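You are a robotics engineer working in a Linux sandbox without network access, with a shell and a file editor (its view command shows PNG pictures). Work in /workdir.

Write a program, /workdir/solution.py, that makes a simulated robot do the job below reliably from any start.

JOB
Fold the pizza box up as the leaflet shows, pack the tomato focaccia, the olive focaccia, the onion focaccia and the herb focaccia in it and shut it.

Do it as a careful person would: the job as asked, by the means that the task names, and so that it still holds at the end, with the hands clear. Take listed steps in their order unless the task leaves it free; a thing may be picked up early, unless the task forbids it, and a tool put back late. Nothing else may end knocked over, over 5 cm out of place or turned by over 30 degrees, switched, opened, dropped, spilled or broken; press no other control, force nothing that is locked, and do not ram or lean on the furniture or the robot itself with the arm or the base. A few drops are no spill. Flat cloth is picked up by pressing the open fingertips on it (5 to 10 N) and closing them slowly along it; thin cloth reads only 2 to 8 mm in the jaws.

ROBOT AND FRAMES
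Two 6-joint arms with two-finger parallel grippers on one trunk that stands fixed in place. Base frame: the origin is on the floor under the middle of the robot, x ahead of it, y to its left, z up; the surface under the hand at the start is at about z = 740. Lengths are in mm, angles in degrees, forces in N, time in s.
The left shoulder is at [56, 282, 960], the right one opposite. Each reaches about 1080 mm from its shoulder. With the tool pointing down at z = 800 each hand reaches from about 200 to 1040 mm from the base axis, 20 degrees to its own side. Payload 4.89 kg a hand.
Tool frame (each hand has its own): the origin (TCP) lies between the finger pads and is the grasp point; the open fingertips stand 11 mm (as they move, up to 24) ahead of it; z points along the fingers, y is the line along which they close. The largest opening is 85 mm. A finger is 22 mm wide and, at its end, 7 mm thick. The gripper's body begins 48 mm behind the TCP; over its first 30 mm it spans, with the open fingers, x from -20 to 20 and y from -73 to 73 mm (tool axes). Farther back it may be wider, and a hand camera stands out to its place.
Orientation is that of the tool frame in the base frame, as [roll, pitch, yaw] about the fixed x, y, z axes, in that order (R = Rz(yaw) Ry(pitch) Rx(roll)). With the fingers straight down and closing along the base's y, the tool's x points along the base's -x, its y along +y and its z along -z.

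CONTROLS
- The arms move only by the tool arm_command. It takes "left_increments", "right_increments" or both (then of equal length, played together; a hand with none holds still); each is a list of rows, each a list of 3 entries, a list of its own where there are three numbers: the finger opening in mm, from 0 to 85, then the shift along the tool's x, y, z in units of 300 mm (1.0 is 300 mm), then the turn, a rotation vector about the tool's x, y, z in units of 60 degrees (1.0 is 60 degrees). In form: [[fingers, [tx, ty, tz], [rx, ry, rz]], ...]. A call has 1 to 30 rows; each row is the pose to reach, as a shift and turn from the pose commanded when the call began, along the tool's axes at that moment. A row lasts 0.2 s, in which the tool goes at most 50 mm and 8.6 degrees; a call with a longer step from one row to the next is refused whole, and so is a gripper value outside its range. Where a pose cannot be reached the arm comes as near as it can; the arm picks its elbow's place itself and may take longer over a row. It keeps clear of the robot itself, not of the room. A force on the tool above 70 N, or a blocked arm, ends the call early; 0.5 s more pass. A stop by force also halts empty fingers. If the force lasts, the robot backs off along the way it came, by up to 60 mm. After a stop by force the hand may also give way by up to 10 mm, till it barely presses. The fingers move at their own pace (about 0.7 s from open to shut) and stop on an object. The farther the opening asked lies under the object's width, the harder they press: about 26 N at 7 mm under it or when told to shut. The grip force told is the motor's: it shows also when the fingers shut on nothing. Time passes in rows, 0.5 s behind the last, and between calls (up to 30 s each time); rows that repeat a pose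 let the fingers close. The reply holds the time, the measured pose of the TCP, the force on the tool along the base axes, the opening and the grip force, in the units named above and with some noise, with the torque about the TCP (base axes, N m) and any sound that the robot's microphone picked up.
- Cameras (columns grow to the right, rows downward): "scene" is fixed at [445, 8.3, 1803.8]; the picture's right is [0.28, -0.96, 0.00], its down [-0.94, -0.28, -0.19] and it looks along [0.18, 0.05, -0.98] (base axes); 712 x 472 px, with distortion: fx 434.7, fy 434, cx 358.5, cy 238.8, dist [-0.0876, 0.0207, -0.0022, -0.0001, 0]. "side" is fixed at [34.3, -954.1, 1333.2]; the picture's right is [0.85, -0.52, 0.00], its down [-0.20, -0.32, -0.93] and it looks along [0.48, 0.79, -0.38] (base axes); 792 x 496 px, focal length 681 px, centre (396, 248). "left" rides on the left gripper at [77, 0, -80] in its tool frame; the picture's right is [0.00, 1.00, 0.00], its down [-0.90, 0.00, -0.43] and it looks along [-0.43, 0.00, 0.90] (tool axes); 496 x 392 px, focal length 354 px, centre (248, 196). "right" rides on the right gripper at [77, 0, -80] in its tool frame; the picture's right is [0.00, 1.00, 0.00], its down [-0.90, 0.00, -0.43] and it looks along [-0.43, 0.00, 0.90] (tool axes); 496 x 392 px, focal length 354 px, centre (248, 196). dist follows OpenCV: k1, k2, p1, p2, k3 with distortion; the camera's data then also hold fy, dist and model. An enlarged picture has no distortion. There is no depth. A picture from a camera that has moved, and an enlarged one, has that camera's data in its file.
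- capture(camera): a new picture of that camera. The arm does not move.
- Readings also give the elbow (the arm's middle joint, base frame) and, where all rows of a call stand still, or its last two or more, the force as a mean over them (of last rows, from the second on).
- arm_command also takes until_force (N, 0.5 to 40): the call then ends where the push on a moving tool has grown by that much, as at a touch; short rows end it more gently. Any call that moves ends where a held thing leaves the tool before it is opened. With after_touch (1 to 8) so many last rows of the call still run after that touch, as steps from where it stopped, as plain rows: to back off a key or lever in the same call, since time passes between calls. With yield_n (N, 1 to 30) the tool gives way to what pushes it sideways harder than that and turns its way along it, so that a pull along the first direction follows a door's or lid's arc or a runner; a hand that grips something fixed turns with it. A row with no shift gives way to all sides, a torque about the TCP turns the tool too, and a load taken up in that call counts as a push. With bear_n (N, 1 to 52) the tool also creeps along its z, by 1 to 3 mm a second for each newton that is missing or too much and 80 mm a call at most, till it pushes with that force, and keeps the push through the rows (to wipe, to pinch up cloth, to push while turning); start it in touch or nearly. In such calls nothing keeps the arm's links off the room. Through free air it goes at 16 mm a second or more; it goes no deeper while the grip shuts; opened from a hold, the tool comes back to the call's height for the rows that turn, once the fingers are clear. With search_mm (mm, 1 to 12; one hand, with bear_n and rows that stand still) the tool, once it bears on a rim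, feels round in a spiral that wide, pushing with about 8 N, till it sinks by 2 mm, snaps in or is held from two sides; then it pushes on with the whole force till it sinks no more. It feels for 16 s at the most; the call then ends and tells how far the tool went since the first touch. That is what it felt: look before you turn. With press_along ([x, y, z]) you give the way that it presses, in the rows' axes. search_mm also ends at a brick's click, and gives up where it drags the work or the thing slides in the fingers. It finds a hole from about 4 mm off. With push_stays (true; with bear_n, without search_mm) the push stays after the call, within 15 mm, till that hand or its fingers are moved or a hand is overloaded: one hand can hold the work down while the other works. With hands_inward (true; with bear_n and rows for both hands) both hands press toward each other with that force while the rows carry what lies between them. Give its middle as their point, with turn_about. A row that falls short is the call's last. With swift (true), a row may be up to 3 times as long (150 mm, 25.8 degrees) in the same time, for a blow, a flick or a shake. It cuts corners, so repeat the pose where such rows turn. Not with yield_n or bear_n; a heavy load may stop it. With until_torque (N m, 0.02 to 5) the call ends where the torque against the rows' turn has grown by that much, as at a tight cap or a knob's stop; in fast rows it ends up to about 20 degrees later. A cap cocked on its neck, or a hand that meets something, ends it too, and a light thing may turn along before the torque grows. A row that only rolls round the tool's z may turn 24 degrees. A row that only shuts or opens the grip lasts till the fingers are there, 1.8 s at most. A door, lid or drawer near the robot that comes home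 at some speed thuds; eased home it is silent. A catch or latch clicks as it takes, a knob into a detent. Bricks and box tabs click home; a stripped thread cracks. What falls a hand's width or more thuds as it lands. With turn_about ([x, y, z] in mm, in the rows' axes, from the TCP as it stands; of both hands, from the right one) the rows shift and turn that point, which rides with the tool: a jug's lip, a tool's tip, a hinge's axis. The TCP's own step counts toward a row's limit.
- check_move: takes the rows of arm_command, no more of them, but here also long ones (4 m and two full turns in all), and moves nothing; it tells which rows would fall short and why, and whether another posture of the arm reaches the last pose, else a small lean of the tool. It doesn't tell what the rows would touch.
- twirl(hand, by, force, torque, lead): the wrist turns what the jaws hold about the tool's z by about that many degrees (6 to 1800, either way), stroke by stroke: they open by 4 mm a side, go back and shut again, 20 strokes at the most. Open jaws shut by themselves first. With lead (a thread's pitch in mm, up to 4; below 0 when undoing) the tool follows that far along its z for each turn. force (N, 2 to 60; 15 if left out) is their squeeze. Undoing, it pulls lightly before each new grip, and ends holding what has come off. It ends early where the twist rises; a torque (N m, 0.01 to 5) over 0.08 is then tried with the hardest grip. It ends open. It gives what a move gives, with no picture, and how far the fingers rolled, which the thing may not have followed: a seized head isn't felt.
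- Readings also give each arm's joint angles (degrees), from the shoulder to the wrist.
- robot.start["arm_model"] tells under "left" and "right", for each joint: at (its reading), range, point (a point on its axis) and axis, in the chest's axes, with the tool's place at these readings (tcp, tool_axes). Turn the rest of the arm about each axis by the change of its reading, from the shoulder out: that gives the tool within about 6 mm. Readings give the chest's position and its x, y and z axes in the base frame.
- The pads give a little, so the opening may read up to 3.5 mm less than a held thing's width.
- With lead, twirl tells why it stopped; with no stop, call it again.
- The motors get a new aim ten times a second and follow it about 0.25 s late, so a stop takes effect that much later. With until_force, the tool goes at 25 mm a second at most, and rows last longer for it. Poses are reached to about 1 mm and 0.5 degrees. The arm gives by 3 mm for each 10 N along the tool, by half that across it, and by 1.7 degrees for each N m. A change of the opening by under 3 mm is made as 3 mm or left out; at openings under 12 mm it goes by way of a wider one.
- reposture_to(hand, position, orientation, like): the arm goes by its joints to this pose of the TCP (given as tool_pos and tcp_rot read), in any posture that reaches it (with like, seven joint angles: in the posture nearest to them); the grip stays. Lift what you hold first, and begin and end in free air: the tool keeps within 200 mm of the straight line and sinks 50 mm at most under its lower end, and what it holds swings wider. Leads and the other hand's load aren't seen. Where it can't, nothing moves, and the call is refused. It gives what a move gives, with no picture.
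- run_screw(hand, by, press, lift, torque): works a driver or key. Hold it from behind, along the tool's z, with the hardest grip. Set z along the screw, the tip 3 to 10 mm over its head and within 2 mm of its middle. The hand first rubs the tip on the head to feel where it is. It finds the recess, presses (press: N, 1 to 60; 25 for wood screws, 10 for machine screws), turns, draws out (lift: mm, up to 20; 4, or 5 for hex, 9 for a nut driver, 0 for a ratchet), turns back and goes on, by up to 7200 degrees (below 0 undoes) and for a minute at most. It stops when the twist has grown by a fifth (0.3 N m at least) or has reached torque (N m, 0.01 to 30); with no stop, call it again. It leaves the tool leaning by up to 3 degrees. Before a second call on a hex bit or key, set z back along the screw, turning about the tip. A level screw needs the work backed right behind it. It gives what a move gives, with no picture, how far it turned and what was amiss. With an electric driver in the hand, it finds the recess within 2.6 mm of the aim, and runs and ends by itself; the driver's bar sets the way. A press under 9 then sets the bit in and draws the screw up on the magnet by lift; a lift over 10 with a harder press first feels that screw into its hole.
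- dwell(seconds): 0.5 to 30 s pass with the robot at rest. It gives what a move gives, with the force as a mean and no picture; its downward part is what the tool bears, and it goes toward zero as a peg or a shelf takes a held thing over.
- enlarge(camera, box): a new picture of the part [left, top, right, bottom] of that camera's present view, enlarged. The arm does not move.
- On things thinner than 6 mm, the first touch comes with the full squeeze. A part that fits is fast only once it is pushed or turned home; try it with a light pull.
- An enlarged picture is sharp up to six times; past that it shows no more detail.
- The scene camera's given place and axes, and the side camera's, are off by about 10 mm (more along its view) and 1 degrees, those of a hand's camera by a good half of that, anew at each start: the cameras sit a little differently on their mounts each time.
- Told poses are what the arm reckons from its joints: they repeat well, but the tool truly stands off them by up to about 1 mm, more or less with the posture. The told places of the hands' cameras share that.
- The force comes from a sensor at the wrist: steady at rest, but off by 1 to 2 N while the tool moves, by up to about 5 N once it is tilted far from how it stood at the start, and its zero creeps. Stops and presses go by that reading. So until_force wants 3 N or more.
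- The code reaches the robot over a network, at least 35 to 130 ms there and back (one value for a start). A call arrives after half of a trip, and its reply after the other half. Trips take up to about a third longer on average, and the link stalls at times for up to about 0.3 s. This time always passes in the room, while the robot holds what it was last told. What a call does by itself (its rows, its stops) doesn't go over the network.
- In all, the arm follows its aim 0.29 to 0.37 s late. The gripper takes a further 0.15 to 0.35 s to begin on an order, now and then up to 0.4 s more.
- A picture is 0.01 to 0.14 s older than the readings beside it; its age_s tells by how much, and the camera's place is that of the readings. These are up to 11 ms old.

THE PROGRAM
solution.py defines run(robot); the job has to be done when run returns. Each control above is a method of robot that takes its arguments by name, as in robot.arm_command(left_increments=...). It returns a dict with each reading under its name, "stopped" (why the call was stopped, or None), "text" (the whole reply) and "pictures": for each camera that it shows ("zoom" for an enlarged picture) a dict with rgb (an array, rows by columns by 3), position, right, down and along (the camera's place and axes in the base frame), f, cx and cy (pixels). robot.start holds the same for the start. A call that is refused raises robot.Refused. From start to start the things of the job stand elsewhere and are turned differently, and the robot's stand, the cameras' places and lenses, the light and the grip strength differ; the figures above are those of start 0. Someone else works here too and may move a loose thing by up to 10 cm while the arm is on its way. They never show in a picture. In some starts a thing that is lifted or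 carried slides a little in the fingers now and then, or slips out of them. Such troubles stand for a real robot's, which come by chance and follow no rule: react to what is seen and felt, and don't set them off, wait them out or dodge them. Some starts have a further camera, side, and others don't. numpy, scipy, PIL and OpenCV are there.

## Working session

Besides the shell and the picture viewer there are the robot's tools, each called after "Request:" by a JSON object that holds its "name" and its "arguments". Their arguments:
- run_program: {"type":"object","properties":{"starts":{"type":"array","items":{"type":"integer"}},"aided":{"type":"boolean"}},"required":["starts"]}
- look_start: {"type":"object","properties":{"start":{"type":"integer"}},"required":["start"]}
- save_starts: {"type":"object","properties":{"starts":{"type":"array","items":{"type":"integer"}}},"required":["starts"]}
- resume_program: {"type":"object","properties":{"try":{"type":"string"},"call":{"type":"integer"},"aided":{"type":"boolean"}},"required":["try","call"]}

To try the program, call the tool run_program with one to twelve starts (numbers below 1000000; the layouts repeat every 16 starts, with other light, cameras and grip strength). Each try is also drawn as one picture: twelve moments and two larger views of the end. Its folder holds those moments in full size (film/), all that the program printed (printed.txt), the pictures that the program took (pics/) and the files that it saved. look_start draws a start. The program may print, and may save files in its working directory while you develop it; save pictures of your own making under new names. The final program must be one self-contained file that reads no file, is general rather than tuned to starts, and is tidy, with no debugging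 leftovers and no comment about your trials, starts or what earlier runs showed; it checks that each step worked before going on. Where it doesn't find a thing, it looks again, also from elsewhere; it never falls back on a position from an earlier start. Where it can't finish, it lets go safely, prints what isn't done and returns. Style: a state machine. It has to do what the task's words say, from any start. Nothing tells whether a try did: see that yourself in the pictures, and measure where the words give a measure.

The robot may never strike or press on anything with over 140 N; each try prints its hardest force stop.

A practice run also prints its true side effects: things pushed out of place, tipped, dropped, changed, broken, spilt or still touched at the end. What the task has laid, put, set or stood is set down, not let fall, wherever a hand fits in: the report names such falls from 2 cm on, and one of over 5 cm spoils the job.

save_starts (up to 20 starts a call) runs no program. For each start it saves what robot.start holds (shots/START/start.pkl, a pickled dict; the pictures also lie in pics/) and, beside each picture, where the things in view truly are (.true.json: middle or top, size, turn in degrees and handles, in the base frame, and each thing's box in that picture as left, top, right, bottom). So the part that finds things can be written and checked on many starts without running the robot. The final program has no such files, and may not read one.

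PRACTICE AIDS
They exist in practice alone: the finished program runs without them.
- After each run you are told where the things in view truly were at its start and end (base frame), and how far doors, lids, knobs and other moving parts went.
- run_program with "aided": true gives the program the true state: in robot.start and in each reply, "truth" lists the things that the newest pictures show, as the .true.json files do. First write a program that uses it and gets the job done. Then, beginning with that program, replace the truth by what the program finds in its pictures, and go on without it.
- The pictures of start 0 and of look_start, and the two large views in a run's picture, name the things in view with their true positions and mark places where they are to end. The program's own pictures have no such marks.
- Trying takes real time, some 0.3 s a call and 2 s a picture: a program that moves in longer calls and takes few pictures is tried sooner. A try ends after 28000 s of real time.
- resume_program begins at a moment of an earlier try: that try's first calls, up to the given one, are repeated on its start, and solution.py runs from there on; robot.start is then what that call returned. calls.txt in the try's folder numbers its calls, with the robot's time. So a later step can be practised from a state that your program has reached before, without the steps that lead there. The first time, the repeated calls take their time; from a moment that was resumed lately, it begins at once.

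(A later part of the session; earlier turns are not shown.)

```bash
cd /workdir; cat src/d_job.py | sed -n 420,807p; cat src/e_run.py src/x_main.py build.sh
```

```text
        self.scene_error, self.edge = self.scene_error + error, self.edge + error[0]
        return self.place_blank

    def work_place(self, room, pried_at):
        """The best place for the box, with that room at its front. The near panel that is to be
        pried up at that Y stands out over the table's edge."""
        least = min(15.0, self.gaps(self.box, self.things).min(initial=1e3) - 2)
        for y in np.arange(WORK_Y, WORK_Y + 300, 5):
            goal = Frame((self.edge + 110 + pried_at * sin(self.box.yaw), y, TABLE), 0)
            shares = np.linspace(0.125, 1, 8)
            way = [Frame(self.box.origin + f * (goal.origin - self.box.origin), self.box.yaw) for f in shares]
            way += [Frame(goal.origin, (1 - f) * self.box.yaw) for f in shares]
            x, ahead = np.abs(goal.local(self.things)[:, :2]).T
            blocked = np.any((x < 70) & (ahead < room))
            if not blocked and all(np.all(self.gaps(box, self.things) > least) for box in way):
                return goal
        raise Trouble("there is no room for the box")

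    def was_moved(self):
        """Whether the scene camera shows the box elsewhere than it was last seen."""
        found, score, score_here = search_box(self.scene(), self.box, self.angles, 120, 20)
        dbg(self, 'moved?', score, score_here, found.origin - self.box.origin)
        if score > score_here + 0.12 and norm(found.origin - self.box.origin) > 15:
            self.box = found
            return True
        return False

    def drag(self, shift, y):
        """Drags the box by two fingertips pressed on it at that Y."""
        arm = self.left
        self.stand_back(self.right)
        self.approach(arm, vec(0, y, CARD + 9), attitude(0, 15, 0), 85.0)
        if self.was_moved():
            return
        if not self.body.press(arm, 12, -EZ):
            raise Trouble("the dragging hand found nothing to press on")
        self.body.bear(arm, 12, -EZ, arm.rows([(arm.aim_pos + shift * (1 + 3 / norm(shift)), arm.aim_rot, 85.0)], 10))
        self.box = Frame(self.box.origin + shift, self.box.yaw)

    def swivel(self):
        """Turns the blank square about a light pin, by pushing on the edge of a wing."""
        arm, pivot, side = self.left, vec(0, -10, 0), NEAR if self.box.yaw > 0 else FAR
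        self.pin(self.right, pivot[:2], attitude(0, 35, 90), 7)
        edge = vec((127 + TIP_HALF[0]) * side, 250, 0)
        self.approach(arm, edge + vec(12 * side, 0, 9), attitude(), height=75)
        way, centre = [self.pose(edge + 12 * side * EX, attitude())], self.box.world(pivot)
        for yaw in np.linspace(self.box.yaw, 0, 5):
            self.box = Frame(centre - turn(EZ, yaw) @ pivot, yaw)
            way.append(self.pose(edge, attitude()))
        self.body.move(arm, *way, self.pose(edge + vec(10 * side, 0, 10), attitude()), step=6)

    def misplaced(self, room, pried_at):
        """The shift that takes the box to its work place, unless it is about there."""
        self.look_round()
        shift = self.work_place(room, pried_at).origin - self.box.origin
        dbg(self, 'goal', self.box.origin + shift, shift, self.box.yaw)
        return None if -9 < shift[0] < 8 and -20 < shift[1] < 10 else shift

    def place_blank(self):
        self.see(self.left, 93)
        shift = self.misplaced(265, 0)
        if shift is not None:
            self.drag(shift, 40)
        elif abs(self.box.yaw) > 3:
            self.swivel()
        else:
            return self.fold_sides
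        return self.place_blank

    # ------------------------------------------------------------------------ folding

    def folded_so_far(self, step, then):
        self.folds_done = STEPS.index(step) + 1
        return then

    def fold_sides(self):
        self.hold_and_see(self.right, (0, -10), attitude(0, 35, 90), 93, SIDES)
        for name in SIDES:
            if self.angles[name] < 60:
                crease = Crease((91.5 * name[1], -10, 1.5), name[1] * EX, 48.5)
                self.raise_panel(self.left, crease, self.angles[name], 141, 35)
                self.angles[name] = 80
                return self.fold_sides
        return self.folded_so_far("the sides", self.fold_back_ears)

    def fold_back_ears(self):
        self.hold_and_see(self.right, (0, -10), attitude(0, 35, 90), 93, SIDES + BACK_EARS)
        for name in BACK_EARS:
            if self.angles[name] < 70:
                self.fold_ear(self.left, name[1], 1, 152)
                self.angles[name] = 87
                return self.fold_back_ears
        return self.folded_so_far("the back ears", self.fold_front_ears)

    def fold_front_ears(self):
        self.hold_and_see(self.left, (0, 30), attitude(0, 35, -90), -93, SIDES + FRONT_EARS)
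        for name in FRONT_EARS:
            if self.angles[name] < 70:
                self.fold_ear(self.right, name[1], -1, 146)
                self.angles[name] = 85
                return self.fold_front_ears
        return self.folded_so_far("the front ears", self.fold_front)

    def fold_front(self):
        self.hold_and_see(self.left, (0, 30), attitude(0, 35, -90), -138, FRONT)
        if self.angles["front wall"] > 80:
            return self.check_front
        if self.angles["front wall"] + self.angles["wall top"] < 30:
            self.lift_front()
            self.angles.update({"front wall": 23, "wall top": 29})
            return self.fold_front
        self.body.clicks = 0
        self.roll_front()
        self.latch_front()
        return self.check_front

    def check_front(self):
        """The wall has to stand by itself, and both its tabs must have clicked."""
        self.angles.update({name: 90 for name in FRONT + ["inner wall"] + SIDES + FRONT_EARS})
        self.hold_and_see(self.left, (0, 30), attitude(0, 35, -90), -93, ["front wall"])
        if self.angles["front wall"] < 80:
            self.angles.update({name: 83 for name in SIDES + FRONT_EARS} | {"wall top": 35, "inner wall": 30})
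            return self.fold_front
        self.angles["front wall"] = 90
        if self.body.clicks < 2 and self.visits["check_front"] < 4:
            self.approach(self.right, vec(-35, -86, 20), attitude(0, 28, 0), 45)
            self.latch_front()
            return self.check_front
        return self.folded_so_far("the front wall", self.shift_box)

    def shift_box(self):
        self.stand_back(self.right)
        self.see(self.left, 93)
        shift = self.misplaced(135, 212)
        if shift is None:
            return self.fold_lid_edges
        self.drag(shift, 220)
        return self.shift_box

    def fold_lid_edges(self):
        self.hold_and_see(self.right, (0, 205), attitude(-8, 40, 82), 330, WINGS + ["flap"])
        for name in WINGS:
            if self.angles[name] < 84:
                crease = Crease((87 * name[1], 212, 1.5), name[1] * EX, 40)
                self.raise_panel(self.left, crease, self.angles[name], 156, 55)
                self.angles[name] = 92
                return self.fold_lid_edges
        if self.angles["flap"] < 48:
            self.raise_panel(self.left, Crease((0, 327.5, 1.5), EY, 40), self.angles["flap"], 98)
            self.angles["flap"] = 62
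            return self.fold_lid_edges
        return self.folded_so_far("the lid's wings and flap", self.fold_back)

    def fold_back(self):
        self.hold_and_see(self.right, (45, 36), attitude(0, 35, 90), 340, ["back wall"], 260)
        if self.angles["back wall"] > 24:
            return self.folded_so_far("the back wall", self.check_packing)
        self.raise_back(self.angles["back wall"])
        self.angles["back wall"] = 35
        return self.fold_back

    # ------------------------------------------------------------------------ packing

    def grasp_attitude(self, piece):
        """The most upright attitude, with the jaws across the piece, in which the right hand
        reaches both the piece and its slot."""
        def reaches(place, rot):
            return all(self.right.slack(place + z * EZ - TIP * rot[:, 2], rot) > 2 for z in (0, 80))

        slot, out = self.box.world(vec(*SLOTS[self.wanted()], 0)), heading(piece.origin - self.right.points[0])
        leans = [along for along in range(-25, 26, 5) if reaches(slot, self.box.axes @ attitude(0, along, 0))]
        yaws = [yaw for yaw in out + wrap(piece.yaw - out, 180) + vec(0, 180, -180) if abs(yaw - out) < 125]
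        options = grid(yaws, leans, np.arange(-20, 21, 5))
        for yaw, along, across in sorted(options, key=lambda option: np.abs(option - out * EX) @ vec(1 / 30, 1, 3)):
            rot = turn(EZ, yaw) @ attitude(0, np.hypot(along, across), heading((along, across)))
            if reaches(piece.origin, rot):
                return rot, yaw, along
        raise Trouble("a piece or its place lies out of reach")

    def in_slot(self, kind, piece):
        """Whether a piece lies within its own quarter of the box, clear of where the lid's edges come down."""
        corners = self.box.local(piece.world(grid([-33, 33], [-23, 23], [0])))[:, :2]
        outward = (corners - vec(0, 5)) * np.sign(SLOTS[kind])
        return piece.exact and bool(np.all((outward > vec(-1, 2)) & (outward < 79.5)))

    def unmoved(self, kind, seen):
        """Whether a piece is seen where it was last measured."""
        known, piece = self.pieces.get(kind), seen.get(kind)
        return bool(known and piece and known.exact and norm(piece.origin - known.origin) < (4 if piece.exact else 20))

    def note_pieces(self, seen):
        """Notes where the pieces lie that are not packed yet, and which of them now are."""
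        for kind, piece in seen.items():
            if kind not in self.packed and (piece.exact or not self.unmoved(kind, seen)):
                self.pieces[kind] = piece
                if kind in self.laid and self.in_slot(kind, piece):
                    self.packed.add(kind)

    def hover(self, piece, height=100):
        """Looks at a piece from above. Tells the pieces in view."""
        arm, rot = self.right, self.grasp_attitude(piece)[0]
        self.rise(arm, 100)
        heights = sorted({100, height}, reverse=True)
        self.body.move(arm, *[(piece.origin + z * EZ - tip_reach(GAPE) * rot[:, 2], rot, GAPE) for z in heights])
        view = self.view(arm)
        seen = lying_pieces(view, self.box)
        dbg_pieces(self, view, seen)
        self.note_pieces(seen)
        return seen

    def wanted(self):
        return next((kind for kind in KINDS if kind not in self.packed), None)

    def check_packing(self):
        """Measures the box, and sees what lies in it."""
        view = self.see(self.right, -93)
        seen = lying_pieces(view, self.box)
        dbg_pieces(self, view, seen)
        self.packed = {kind for kind in self.packed if self.unmoved(kind, seen)}
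        self.note_pieces(seen)
        return self.put_piece if self.carried else self.find_piece if self.wanted() else self.shut

    def places_to_look(self, kind):
        """Where a piece was last, then wherever the scene camera shows bread, and last the box."""
        if kind in self.pieces:
            yield self.pieces.pop(kind)
        self.park(self.right)
        view = self.scene()
        blobs = [blob for blob in blobs_on_table(view, view.bread, TABLE + BOARD + CRUST, self.edge) if len(blob) > 40]
        for blob in sorted(blobs, key=lambda blob: blob[:, 0].mean()):
            if self.gaps(self.box, blob).mean() > 0:
                yield Frame((*blob.mean(0)[:2], TABLE + BOARD), 0)
        yield self.box

    def find_piece(self):
        kind = self.wanted()
        for place in self.places_to_look(kind):
            if kind in self.hover(place):
                return self.pick_piece if kind not in self.packed else self.find_piece if self.wanted() else self.shut
        raise Trouble(f"the {kind} focaccia is not to be seen")

    def pick_piece(self):
        arm, kind = self.right, self.wanted()
        before = self.pieces[kind]
        if kind not in self.hover(before, 55) or kind in self.packed:
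            return self.check_packing
        piece = self.pieces[kind]
        if norm(piece.origin - before.origin) > 12 or abs(wrap(piece.yaw - before.yaw, 180)) > 12:
            return self.pick_piece
        rot, yaw, along = self.grasp_attitude(piece)
        gape = GAPE if self.gaps(self.box, piece.origin[None])[0] > 0 else EASED
        low = piece.origin + (5.5 + 31 * abs(rot[2, 1]) + 11 * abs(rot[2, 0])) * EZ - tip_reach(GAPE) * rot[:, 2]
        self.body.set_width(arm, gape)
        self.body.move(arm, (low + 35 * EZ, rot, gape))
        self.body.move(arm, (low, rot, gape), step=10, until_force=4)
        width = GRIP
        for _ in range(4):
            stopped = self.body.play({arm: [row for more in (6.4, 3.2, 0) for row in arm.stay(3, width + more)]})
            dbg(self, 'gripped', arm.width, arm.grip)
            if not stopped:
                if self.squeeze() > 0.7:
                    self.laid.discard(kind)
                    self.carried = Grasp(kind, (piece.origin - low) @ turn(EZ, yaw), along, (low, rot, width))
                    return self.put_piece
                width -= 0.8
            self.body.set_width(arm, EASED)
            self.body.wait(4)
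        raise Trouble(f"the fingers do not feel the {kind} focaccia")

    def squeeze(self):
        """The right hand's grip force, as a mean that shows even a light hold."""
        forces = []
        for _ in range(6):
            self.body.wait(0.5)
            forces.append(self.right.grip)
        dbg(self, 'feel', np.mean(forces))
        return np.mean(forces)

    def carry(self, pos, rot, step, **options):
        """Moves the held piece. Tells whether it stayed in the fingers."""
        arm = self.right
        for _ in range(3):
            stopped = self.body.play({arm: arm.rows([(pos, rot, arm.aim_width)], step)}, **options) or ""
            if "left the tool" in stopped and self.squeeze() < EMPTY_N:
                return False
            if not stopped or norm(pos - arm.pos) < 16:
                return True
            if "left the tool" not in stopped:
                break
        raise Trouble(f"the hand with the focaccia was stopped: {stopped}")

    def held_place(self):
        """Where the carried piece is, as it may have slid along the fingers."""
        expected, view = self.right.pos + self.box.axes @ self.carried.offset, self.view(self.right)
        slide = slide_in_fingers(view, Frame(expected, self.box.yaw))
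        dbg_held(self, view, expected, slide)
        return expected + (slide or 0.0) * self.box.axes[:, 0]

    def bring(self, slot):
        """Carries the piece squarely over the front wall, clear of those that are packed, and lowers
        it into its slot. Tells whether it stayed in the fingers."""
        arm, tip = self.right, self.tip(self.right)
        legs = [(arm.aim_pos + (OVER - tip[2]) * EZ, arm.aim_rot, 15)]
        for y, step in [(-140, 30)] * bool(tip[1] < -100) + [(slot[1], 20)]:
            legs.append((*self.pose(vec(slot[0], y, OVER), attitude(0, self.carried.lean, 0), arm.aim_width)[:2], step))
        if not all(self.carry(*leg) for leg in legs) or self.squeeze() < EMPTY_N:
            return False
        off = self.box.axes @ ((slot - self.box.local(self.held_place())) * vec(1, 0, 1))
        goal, rot = arm.aim_pos + off, legs[-1][1]
        return self.carry(goal - off[2] * EZ, rot, 10) and self.carry(goal, rot, 10, until_force=4)

    def put_piece(self):
        arm, kind = self.right, self.carried.kind
        if self.bring(vec(*SLOTS[kind], CARD)):
            self.laid.add(kind)
        else:
            print(f"The {kind} focaccia has slipped out of the fingers.")
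        dbg(self, 'set', kind in self.laid, arm.width, arm.grip)
        self.body.set_width(arm, EASED)
        self.carried = None
        self.pieces[kind] = Piece((*arm.tip[:2], TABLE + CARD), self.box.yaw)
        self.rise(arm, 100)
        return self.check_packing

    # ------------------------------------------------------------------------ shutting

    def shut(self):
        self.pin(self.right, (0, -88), attitude(0, 40, 90), 20, WALL + 4)
        self.lower_lid(self.angles["back wall"])
        return self.tuck

    def tuck(self):
        """Lets go of the lid only after a look whether its flap has gone inside."""
        self.tuck_flap()
        self.angles.update({name: 90 for name in COVER + WINGS + ["flap"]})
        self.travel(self.right, vec(0, -60, 166), attitude(90), 85.0)
        flap = guess_angles(self.view(self.right), self.box, self.angles, ["flap"])["flap"]
        dbg(self, 'flap', flap)
        if flap < 50 and self.visits["tuck"] < 3:
            return self.tuck
        self.leave_lid()
        return self.check_lid

    def check_lid(self):
        """Looks across the box, once the lid has had the time to spring back."""
        for arm in (self.left, self.right):
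            self.stand_back(arm)
        self.body.wait(15)
        self.see(self.right, -100, COVER, 166, -140, attitude(25, 15, 25))
        self.is_shut = self.angles["back wall"] > 80 and self.angles["back wall"] + self.angles["lid"] > 176
        dbg(self, 'end', self.is_shut, shot=True)
        return self.shut if self.angles["lid"] < 30 else None

    # ------------------------------------------------------------------------ troubles

    def back_off(self):
        """Frees the working hands; one that pins the card keeps it down meanwhile."""
        for arm in (self.left, self.right):
            if not arm.holding:
                if arm.grip > 5 and arm.width > 1.5 and not (self.carried and arm is self.right):
                    self.body.set_width(arm, min(85.0, arm.width + 25))
                if self.box is not None:
                    self.rise(arm)

    def recover(self, state):
        """The state that looks again after a trouble in this one."""
        self.back_off()
        if state in (self.find_piece, self.pick_piece, self.put_piece):
            return self.check_packing
        if state == self.fold_lid_edges and self.angles.get(WINGS[0], 0) < 12:
            self.edge -= 4          # the finger may have met the table's edge before the wing
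            return self.shift_box
        return {self.calibrate: self.survey, self.shut: self.check_lid, self.tuck: self.check_lid}.get(state, state)

    def let_go(self):
        """Sets a carried piece back where it lay, and takes the hands clear."""
        self.back_off()
        if self.carried:
            low, rot, width = self.carried.waypoint
            self.body.move(self.right, (low + 110 * EZ, rot, width))
            self.body.play({self.right: self.right.rows([(low, rot, width)], 10)}, until_force=4)
            self.body.set_width(self.right, GAPE)
        self.park_both()

    def undone(self):
        return ([f"folding {step}" for step in STEPS[self.folds_done:]]
                + [f"packing the {kind} focaccia" for kind in KINDS if kind not in self.packed]
                + ["shutting the lid"] * (not self.is_shut))


def run(robot):
    job = Job(robot)
    state, failed, troubles = job.survey, False, 0
    while state and job.visits[state.__name__] < VISITS and troubles < TROUBLES:
        try:
            if failed:
                state, failed = job.recover(state), False
            job.visits[state.__name__] += 1
            dbg_state(job, state)
            state = state()
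        except (Trouble, robot.Refused) as trouble:
            print(f"{state.__name__}: {trouble}")
            dbg_trouble(job, trouble)
            failed, troubles = True, troubles + 1
    try:
        job.let_go()
    except (Trouble, robot.Refused) as trouble:
        print(f"letting go: {trouble}")
    print("Not done: " + ", ".join(job.undone()) if job.undone() else "The box is folded, packed and shut.")
final_run=run; RealJob=Job
def PATCH(job): pass
def Job(robot):
    job=RealJob(robot)
    if RESUME: OFFSET[0]=RESUME[0]; job.survey=restore(job,RESUME[1]); PATCH(job)
    return job
def run(robot):
    try: final_run(Spy(robot))
    except Stop: log('stopped')
    except Exception: log(traceback.format_exc()[-900:])
#!/bin/bash
# ./build.sh [run call] [stop state]  -> dev solution.py
cd /workdir; cat src/a_head.py src/b_motion.py src/c_vision.py src/d_job.py src/e_run.py src/dev.py src/x.py > solution.py
if [ -n "$1" ] && [ "$1" != - ]; then python3 -c "
import glob,sys
b=open(glob.glob('runs/$1*/state%04d.pk'%$2)[0],'rb').read(); print('RESUME=(%d,%r)'%($2,b))" >> solution.py; fi
[ -n "$3" ] && echo "STOP_AT='$3'" >> solution.py
[ -n "$QUIET" ] && echo "VERBOSE[0]=False" >> solution.py
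python3 -m py_compile solution.py
```

```bash
cd /workdir; cat src/a_head.py src/b_motion.py src/dev.py
```

```text
"""Fold a pizza box from its flat blank, pack four pieces of focaccia and shut it.

Lengths are in mm and angles in degrees. The box frame has its origin on the table under
the middle of the box's base, X away from the robot, Y toward the lid and Z up.
"""
from collections import Counter, namedtuple

import cv2
import numpy as np
from scipy import ndimage
from scipy.optimize import least_squares
from scipy.spatial.transform import Rotation

LEFT, RIGHT = "left", "right"
EX, EY, EZ = np.eye(3)


class Trouble(Exception):
    """A step could not be done."""


def vec(*values):
    return np.array(values, float)


def turn(axis, degrees):
    return Rotation.from_rotvec(np.asarray(axis, float) * degrees, degrees=True).as_matrix()


def sin(degrees):
    return np.sin(np.radians(degrees))


def cos(degrees):
    return np.cos(np.radians(degrees))


def wrap(degrees, period=360.0):
    return (degrees + period / 2) % period - period / 2


def heading(v):
    return float(np.degrees(np.arctan2(v[1], v[0])))


def norm(v):
    return float(np.linalg.norm(v))


class Frame:
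    """An upright frame in the robot's base frame."""

    def __init__(self, origin, yaw):
        self.origin, self.yaw = np.array(origin, float), float(yaw)
        self.axes = turn(EZ, yaw)

    def world(self, points):
        return np.asarray(points, float) @ self.axes.T + self.origin

    def local(self, points):
        return (np.asarray(points, float) - self.origin) @ self.axes


# ---------------------------------------------------------------------------- hands and arms

DOWN = np.diag([-1.0, 1.0, -1.0])
TIP = 24.0                  # the shut fingertips stand this far ahead of the TCP
TIP_HALF = vec(11.0, 6.5)   # half the cross-section of the shut fingertips
GIVE = vec(0.15, 0.15, 0.3)  # mm that the arm gives per newton, along the tool's axes
ROW_MM, ROW_DEG, ROWS = 45.0, 8.0, 30


def attitude(spin=0.0, lean=0.0, toward=0.0):
    """Fingers down, the hand turned by spin (at 0 its camera faces the robot), then leant
    so that the fingers point toward the given heading."""
    return turn(vec(sin(toward), -cos(toward), 0), lean) @ turn(EZ, spin) @ DOWN


def split_attitude(rot):
    """The rotation vector of the lean, and the spin."""
    axis = np.cross(-EZ, rot[:, 2])
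    lean = axis / max(norm(axis), 1e-9) * np.degrees(np.arctan2(norm(axis), -rot[2, 2]))
    return lean, heading((turn(lean, -1) @ rot @ DOWN)[:, 0])


def tip_reach(width):
    """How far the fingertips stand ahead of the TCP at this opening."""
    return TIP - 57.15 * (1 - np.sqrt(1 - ((width / 2 - 5) / 57.15) ** 2)) + 0.2


class Arm:
    """One arm: its kinematics, its last readings and the pose last commanded."""

    def __init__(self, side, start):
        self.side = side
        model = start["arm_model"][side]
        chest, axes = vec(*start["chest position"]), np.array(start["chest axes"], float)
        used = [i for i, (low, high) in enumerate(model["range"]) if high > low]
        self.used = used
        self.zero = np.array(model["at"], float)[used]
        self.limits = np.array(model["range"], float)[used]
        self.points = np.array(model["point"], float)[used] @ axes + chest
        self.axes = np.array(model["axis"], float)[used] @ axes
        self.tcp = vec(*model["tcp"]) @ axes + chest
        self.tool = Rotation.from_matrix((np.array(model["tool_axes"], float) @ axes).T).as_matrix()
        self.read(start)
        self.aim_pos, self.aim_rot = self.pos, self.rot
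        self.aim_width = float(np.clip(self.width, 0, 85))
        self.bias = np.zeros(3)
        self.holding = False

    def read(self, reply):
        s = self.side
        self.pos = vec(*reply[s + "_tool_pos"])
        self.rot = Rotation.from_euler("xyz", reply[s + "_tcp_rot"], degrees=True).as_matrix()
        self.raw_force = vec(*reply[s + "_ft_force"])
        self.width = float(reply[s + "_width"])
        self.grip = float(reply[s + "_gripper_force"])
        self.joints = np.array(reply[s + "_joint angles"], float)[self.used]

    @property
    def force(self):
        return self.raw_force - self.bias

    @property
    def tip(self):
        return self.pos + TIP * self.rot[:, 2]

    def tare(self):
        self.bias = self.raw_force

    def chain(self, joints):
        """The joints' points and axes and the tool's pose at these joint angles."""
        rot, shift, points, axes = np.eye(3), np.zeros(3), [], []
        for point, axis, angle in zip(self.points, self.axes, joints - self.zero):
            points.append(rot @ point + shift)
            axes.append(rot @ axis)
            step = cv2.Rodrigues(axis * np.radians(angle))[0]
            rot, shift = rot @ step, rot @ (point - step @ point) + shift
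        return np.array(points), np.array(axes), rot @ self.tcp + shift, rot @ self.tool

    def solve(self, pos, rot, joints=None):
        """Joint angles for a pose in the arm's usual posture, or None if it is out of reach."""
        if joints is None:
            joints = self.zero.copy()
            out = heading(pos - self.points[0]) - heading(self.tcp - self.points[0])
            joints[0] += out * self.axes[0, 2]
            spun = self.spin(pos, rot) - self.spin(self.tcp, self.tool) - out
            joints[5] += spun * np.sign(self.axes[5, 2])
        for _ in range(40):
            points, axes, at, facing = self.chain(joints)
            miss = np.r_[pos - at, 200 * cv2.Rodrigues(rot @ facing.T)[0].ravel()]
            if norm(miss) < 0.2:
                return joints
            jacobian = np.vstack([np.cross(axes, at - points).T, 200 * axes.T])
            step = np.degrees(np.linalg.solve(jacobian.T @ jacobian + 30 * np.eye(6), jacobian.T @ miss))
            joints = joints + step * min(1.0, 20 / np.abs(step).max())
        return None

    def slack(self, pos, rot):
        """Degrees left to the nearest joint limit (a straight elbow is one); below 0: out of reach."""
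        joints = self.solve(pos, rot)
        if joints is None:
            return -1.0
        room = np.minimum(joints - self.limits[:, 0], self.limits[:, 1] - joints)
        room[2] -= 12
        return float(room.min())

    def spin(self, pos, rot):
        """The hand's spin, counted so that the last joint stays inside its range."""
        wrist = pos - 242 * rot[:, 2] - self.points[0]
        inward = 1 if self.side == LEFT else -1
        middle = heading(wrist) + inward * np.degrees(np.arcsin(min(1, 133 / norm(wrist[:2]))))
        return middle + wrap(split_attitude(rot)[1] - middle)

    def rows(self, waypoints, step=ROW_MM):
        """Poses, one a row, from the present aim through waypoints (position, rotation, opening)."""
        pos, rot, poses = self.aim_pos, self.aim_rot, []
        for end_pos, end_rot, width in waypoints:
            lean, end_lean = split_attitude(rot)[0], split_attitude(end_rot)[0]
            spin, end_spin = self.spin(pos, rot), self.spin(end_pos, end_rot)
            turning = np.hypot(norm(end_lean - lean), end_spin - spin) * 1.08
            count = max(1, int(np.ceil(max(norm(end_pos - pos) / step, turning / ROW_DEG))))
            for f in np.arange(1, count + 1) / count:
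                facing = turn(lean + f * (end_lean - lean), 1) @ turn(EZ, spin + f * (end_spin - spin)) @ DOWN
                poses.append((pos + f * (end_pos - pos), facing, width))
            pos, rot = end_pos, end_rot
        return poses

    def stay(self, count, width=None):
        return [(self.aim_pos, self.aim_rot, self.aim_width if width is None else width)] * count

    def increments(self, poses):
        back = self.aim_rot.T
        return [[float(width), (back @ (pos - self.aim_pos) / 300).tolist(),
                 (Rotation.from_matrix(back @ rot).as_rotvec(degrees=True) / 60).tolist()]
                for pos, rot, width in poses]

    def track(self, goal):
        """Updates the aim after a call; goal is None where the robot changed the aim itself."""
        felt = self.force if norm(self.force) > 2.5 else np.zeros(3)
        seen = self.pos - self.rot @ (GIVE * (self.rot.T @ felt))
        if goal is None:
            self.aim_pos, self.aim_rot = seen, self.rot
        elif felt.any():
            self.aim_pos, self.aim_rot = goal
        else:
            off = seen - goal[0]
            twist = Rotation.from_matrix(self.rot @ goal[1].T).as_rotvec(degrees=True)
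            self.aim_pos = goal[0] + off * (1.0 if norm(off) > 2 else 0.35)
            self.aim_rot = turn(twist, 1.0 if norm(twist) > 1 else 0.35) @ goal[1]


class Body:
    """The robot's controls in base-frame terms."""

    def __init__(self, robot):
        self.robot = robot
        self.left, self.right = Arm(LEFT, robot.start), Arm(RIGHT, robot.start)
        self.clicks = 0

    def note(self, reply):
        self.clicks += str(reply.get("heard")).count("click")
        self.left.read(reply)
        self.right.read(reply)
        return reply

    def play(self, paths, **options):
        """Plays rows of poses, given per arm. Returns why it was stopped, or None."""
        length = max(map(len, paths.values()))
        for first in range(0, length, ROWS):
            parts = {arm: (poses + poses[-1:] * length)[first:min(first + ROWS, length)]
                     for arm, poses in paths.items()}
            rows = {arm.side + "_increments": arm.increments(poses) for arm, poses in parts.items()}
            stopped = self.note(self.robot.arm_command(**rows, **options))["stopped"]
            for arm, poses in parts.items():
                arm.aim_width = poses[-1][2]
                arm.track(None if stopped or "bear_n" in options else poses[-1][:2])
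                arm.holding = bool(options.get("push_stays"))
            if stopped:
                return stopped
        return None

    def move(self, arm, *waypoints, step=ROW_MM, **options):
        """Goes through the waypoints; a stop by force is a trouble."""
        left_over = list(waypoints)
        for _ in range(4):
            stopped = self.play({arm: arm.rows(left_over, step)}, **options)
            if not stopped:
                return
            if "left the tool" not in stopped:
                raise Trouble(f"the {arm.side} hand was stopped: {stopped}")
            nearest = int(np.argmin([norm(pos - arm.pos) for pos, _, _ in left_over]))
            left_over = left_over[nearest:]
        raise Trouble(f"the {arm.side} hand was stopped again and again")

    def set_width(self, arm, width):
        if abs(width - arm.aim_width) > 0.1:
            self.play({arm: arm.stay(4, width)})

    def bear(self, arm, force, direction, poses, **options):
        """Plays rows while the hand presses along a base-frame direction."""
        along = (arm.aim_rot.T @ direction).tolist()
        return self.play({arm: poses}, bear_n=float(force), press_along=along, **options)

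    def press(self, arm, force, direction, **options):
        """Creeps along a direction till the hand pushes with that force. Tells whether it does."""
        for _ in range(3):
            self.bear(arm, force, direction, arm.stay(8), **options)
            if -arm.force @ direction > 0.7 * force:
                return True
        return False

    def wait(self, seconds):
        self.note(self.robot.dwell(seconds=seconds))

    def look(self, camera, box=None):
        if box is None:
            return self.robot.capture(camera=camera)["pictures"][camera]
        return self.robot.enlarge(camera=camera, box=[int(v) for v in box])["pictures"]["zoom"]


from PIL import Image
import pickle,traceback,time
np.set_printoptions(precision=1,suppress=True,linewidth=200)
LOG=open('log.txt','w')
def log(*a): print(*a,file=LOG,flush=True)
TRUTH={}
SHOT=[0]; PK=[0]
VERBOSE=[True]
class Spy:
    def __init__(s,r): s.r=r; s.start=r.start; s.n=0; s.Refused=r.Refused; s.t=0; s.aided='truth' in r.start; s.take(r.start)
    def take(s,r):
        for t in r.get('truth',[]) or []: TRUTH[t['name']]=t
        s.t=r.get('t',s.t)
        if r.get('heard'): log('   HEARD',r['heard'])
        for l in r.get('text','').split('\n'):
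            if 'short' in l: log('   TEXT',l[:160])
        if r.get('stopped'): log('   STOP',r['stopped'][:110])
    def __getattr__(s,n):
        f=getattr(s.r,n)
        def g(*a,**k):
            r=f(*a,**k); s.n+=1; s.take(r); return r
        return g
ABBR={'left side':'nS','right side':'fS','left back ear':'nB','right back ear':'fB','left front ear':'nF','right front ear':'fF','front wall':'FW','wall top':'WT','inner wall':'IW','left lid wing':'nW','right lid wing':'fW','lid flap':'FL','back wall':'BW','lid':'LID'}
MINE={('side',-1):'nS',('side',1):'fS',('back ear',-1):'nB',('back ear',1):'fB',('front ear',-1):'nF',('front ear',1):'fF','front wall':'FW','wall top':'WT','inner wall':'IW',('wing',-1):'nW',('wing',1):'fW','flap':'FL','back wall':'BW','lid':'LID'}
SEEN={}
def true_box():
    b=TRUTH['pizza box']; c=np.array(b['centre'])
    return Frame((c[0],c[1],740),b['yaw'])
def true_angles(): return {ABBR[k[10:]]:t['now'] for k,t in TRUTH.items() if 'now' in t}
def changes():
    ch={k:v for k,v in true_angles().items() if abs(v-SEEN.get(k,0))>1.5}; SEEN.update(ch)
    return ' '.join(f'{k}={v:.0f}' for k,v in ch.items())
CAMS={}
FOCUS=[vec(0,-60,40),110]
def zoom_on(job,cam,centre,half):
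    if cam not in CAMS: CAMS[cam]=job.body.look(cam)
    p=CAMS[cam]
    d=centre-np.array(p['position']); z=d@p['along']
    u=p['cx']+p['f']*(d@p['right'])/z; v=p['cy']+p['f']*(d@p['down'])/z; r=half*p['f']/z
    H,W=p['rgb'].shape[:2]
    return job.body.look(cam,[max(0,u-r*1.5),max(0,v-r),min(W,u+r*1.5),min(H,v+r)])
def dbg(job,*a,shot=False):
    R=job.body.robot; n=R.n
    if shot and VERBOSE[0]:
        p=zoom_on(job,'side',job.box.world(FOCUS[0]),FOCUS[1]); Image.fromarray(p['rgb']).save(f'shot{SHOT[0]:02d}.png'); SHOT[0]+=1
    if R.aided and VERBOSE[0]: job.body.look('side')
    hs=[]
    for arm in(job.left,job.right):
        if not arm.holding and job.tip(arm)[2]<125: hs+=[arm.side[0].upper(),job.tip(arm),'F',arm.force@job.box.axes]
    log(f' #{n}',*[round(x,1) if isinstance(x,float) else x for x in a],'|',changes(),'|',*hs)
def dump(tag,**k):
    pickle.dump(dict(truth=dict(TRUTH),**k),open(f'{PK[0]:02d}_{tag}.pkl','wb')); PK[0]+=1; return PK[0]-1
def side_of(job,view): return min((job.left,job.right),key=lambda a:norm(a.pos-view.picture['position'])).side
def dbg_see(job,view,box,angles,loose,count,share):
    R=job.body.robot; n=R.n
    k=dump('see',pic=view.picture,mount=view.mount,white=job.whites.get(side_of(job,view)),box=(job.box.origin,job.box.yaw),angles=job.angles,loose=loose)
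    e=[]
    if R.aided:
        tb=true_box(); e=['err',(box.origin-tb.origin)[:2],round(box.yaw-tb.yaw,1)]
    T=true_angles()
    log(f' #{n} see{k}',count,round(share,2),'moved',job.box.local(box.origin)[:2],round(box.yaw-job.box.yaw,1),*e,*[f'{MINE[x]}={angles[x]:.0f}'+(f'({T.get(MINE[x],0):.0f})' if R.aided else '') for x in loose],'|',changes())
def dbg_cal(job,views,mounts,box,share):
    dump('cal',pics={s:[v.picture for v in views[s]] for s in views},box=(job.box.origin,job.box.yaw))
    log(' cal',mounts,box.origin,round(box.yaw,1),round(share,2),*([TRUTH['pizza box']['centre'],TRUTH['pizza box']['yaw']] if job.body.robot.aided else []))
def dbg_pieces(job,view,seen):
    k=dump('pcs',pic=view.picture,mount=view.mount,white=job.whites.get(side_of(job,view)),box=(job.box.origin,job.box.yaw),angles=job.angles); o=[]
    for n,p in seen.items():
        t=TRUTH.get(f'{n} focaccia')
        o+=[n+'~'*(not p.exact),p.origin,round(p.yaw)]+(['err',p.origin+[0,0,10.5]-t['centre'],round(wrap(p.yaw-t['yaw'],180)),'tilt',t['tilt'],';'] if t else [])
    log(f' #{job.body.robot.n} pcs{k}',*o)
def dbg_held(job,view,expected,slide):
    k=dump('held',pic=view.picture,mount=view.mount,white=job.whites.get('right'),box=(job.box.origin,job.box.yaw),angles=job.angles,expected=expected)
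    t=TRUTH.get(f'{job.wanted()} focaccia')
    log(f' #{job.body.robot.n} held{k}',job.wanted(),'slide',None if slide is None else round(slide,1),*(['true',job.box.axes.T@(np.array(t['centre'])-[0,0,10.5]-expected),'tilt',t['tilt']] if t and job.body.robot.aided else []))
def dbg_end(job):
    for tip,rot in((vec(0,-93,166),attitude(90)),(vec(-230,0,60),attitude(0,35,0)),(vec(0,-230,60),attitude(90,35,90))):
        job.travel(job.right,tip,rot,85.0); job.body.move(job.right,job.pose(tip,rot,85.0)); v=job.view(job.right)
        dump('end',pic=v.picture,mount=v.mount,white=job.whites.get('right'),box=(job.box.origin,job.box.yaw),angles=job.angles)
    dbg(job,'end',shot=True); job.rise(job.right,200)
def snapshot(job,state):
    d={k:v for k,v in job.__dict__.items() if k not in('body','left','right') and not callable(v)}
    def pack(v):
        if isinstance(v,Piece): return ('P',v.origin,v.yaw,v.exact)
        if isinstance(v,Frame): return ('F',v.origin,v.yaw)
        if isinstance(v,dict): return {k:pack(x) for k,x in v.items()}
        if isinstance(v,Grasp): return ('G',*v)
        if isinstance(v,tuple): return tuple(map(pack,v))
        return v
    n=job.body.robot.n+OFFSET[0]
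    pickle.dump((state.__name__,pack(d),job.body.clicks,[(a.aim_width,a.holding) for a in(job.left,job.right)]),open(f'state{n:04d}.pk','wb'))
    log(f'== {state.__name__} @{n} t={job.body.robot.t:.0f}')
OFFSET=[0]
def restore(job,blob):
    name,d,job.body.clicks,arms=pickle.loads(blob)
    def un(v):
        if isinstance(v,tuple) and len(v)==3 and isinstance(v[0],str) and v[0]=='F': return Frame(v[1],v[2])
        if isinstance(v,tuple) and len(v)==4 and isinstance(v[0],str) and v[0]=='P': return Piece(*v[1:])
        if isinstance(v,tuple) and len(v)==5 and isinstance(v[0],str) and v[0]=='G': return Grasp(*v[1:])
        if isinstance(v,dict): return {k:un(x) for k,x in v.items()}
        if isinstance(v,tuple): return tuple(map(un,v))
        return v
    job.__dict__.update(un(d)); job.visits=Counter(job.visits); job.packed=set(job.packed)
    for a,(w,h) in zip((job.left,job.right),arms): a.aim_width,a.holding=w,h
    return getattr(job,name)
RESUME=None; STOP_AT=None
class Stop(Exception): pass
def dbg_state(job,state):
    snapshot(job,state)
    if state.__name__==STOP_AT: raise Stop()
def dbg_trouble(job,t):
    tb=traceback.extract_tb(t.__traceback__)
    log(' TROUBLE',str(t)[:120],[f'{f.name}:{f.lineno}' for f in tb[1:]]); dbg(job,'trouble',shot=True)
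    if HALT[0]: raise Stop()
HALT=[False]
```

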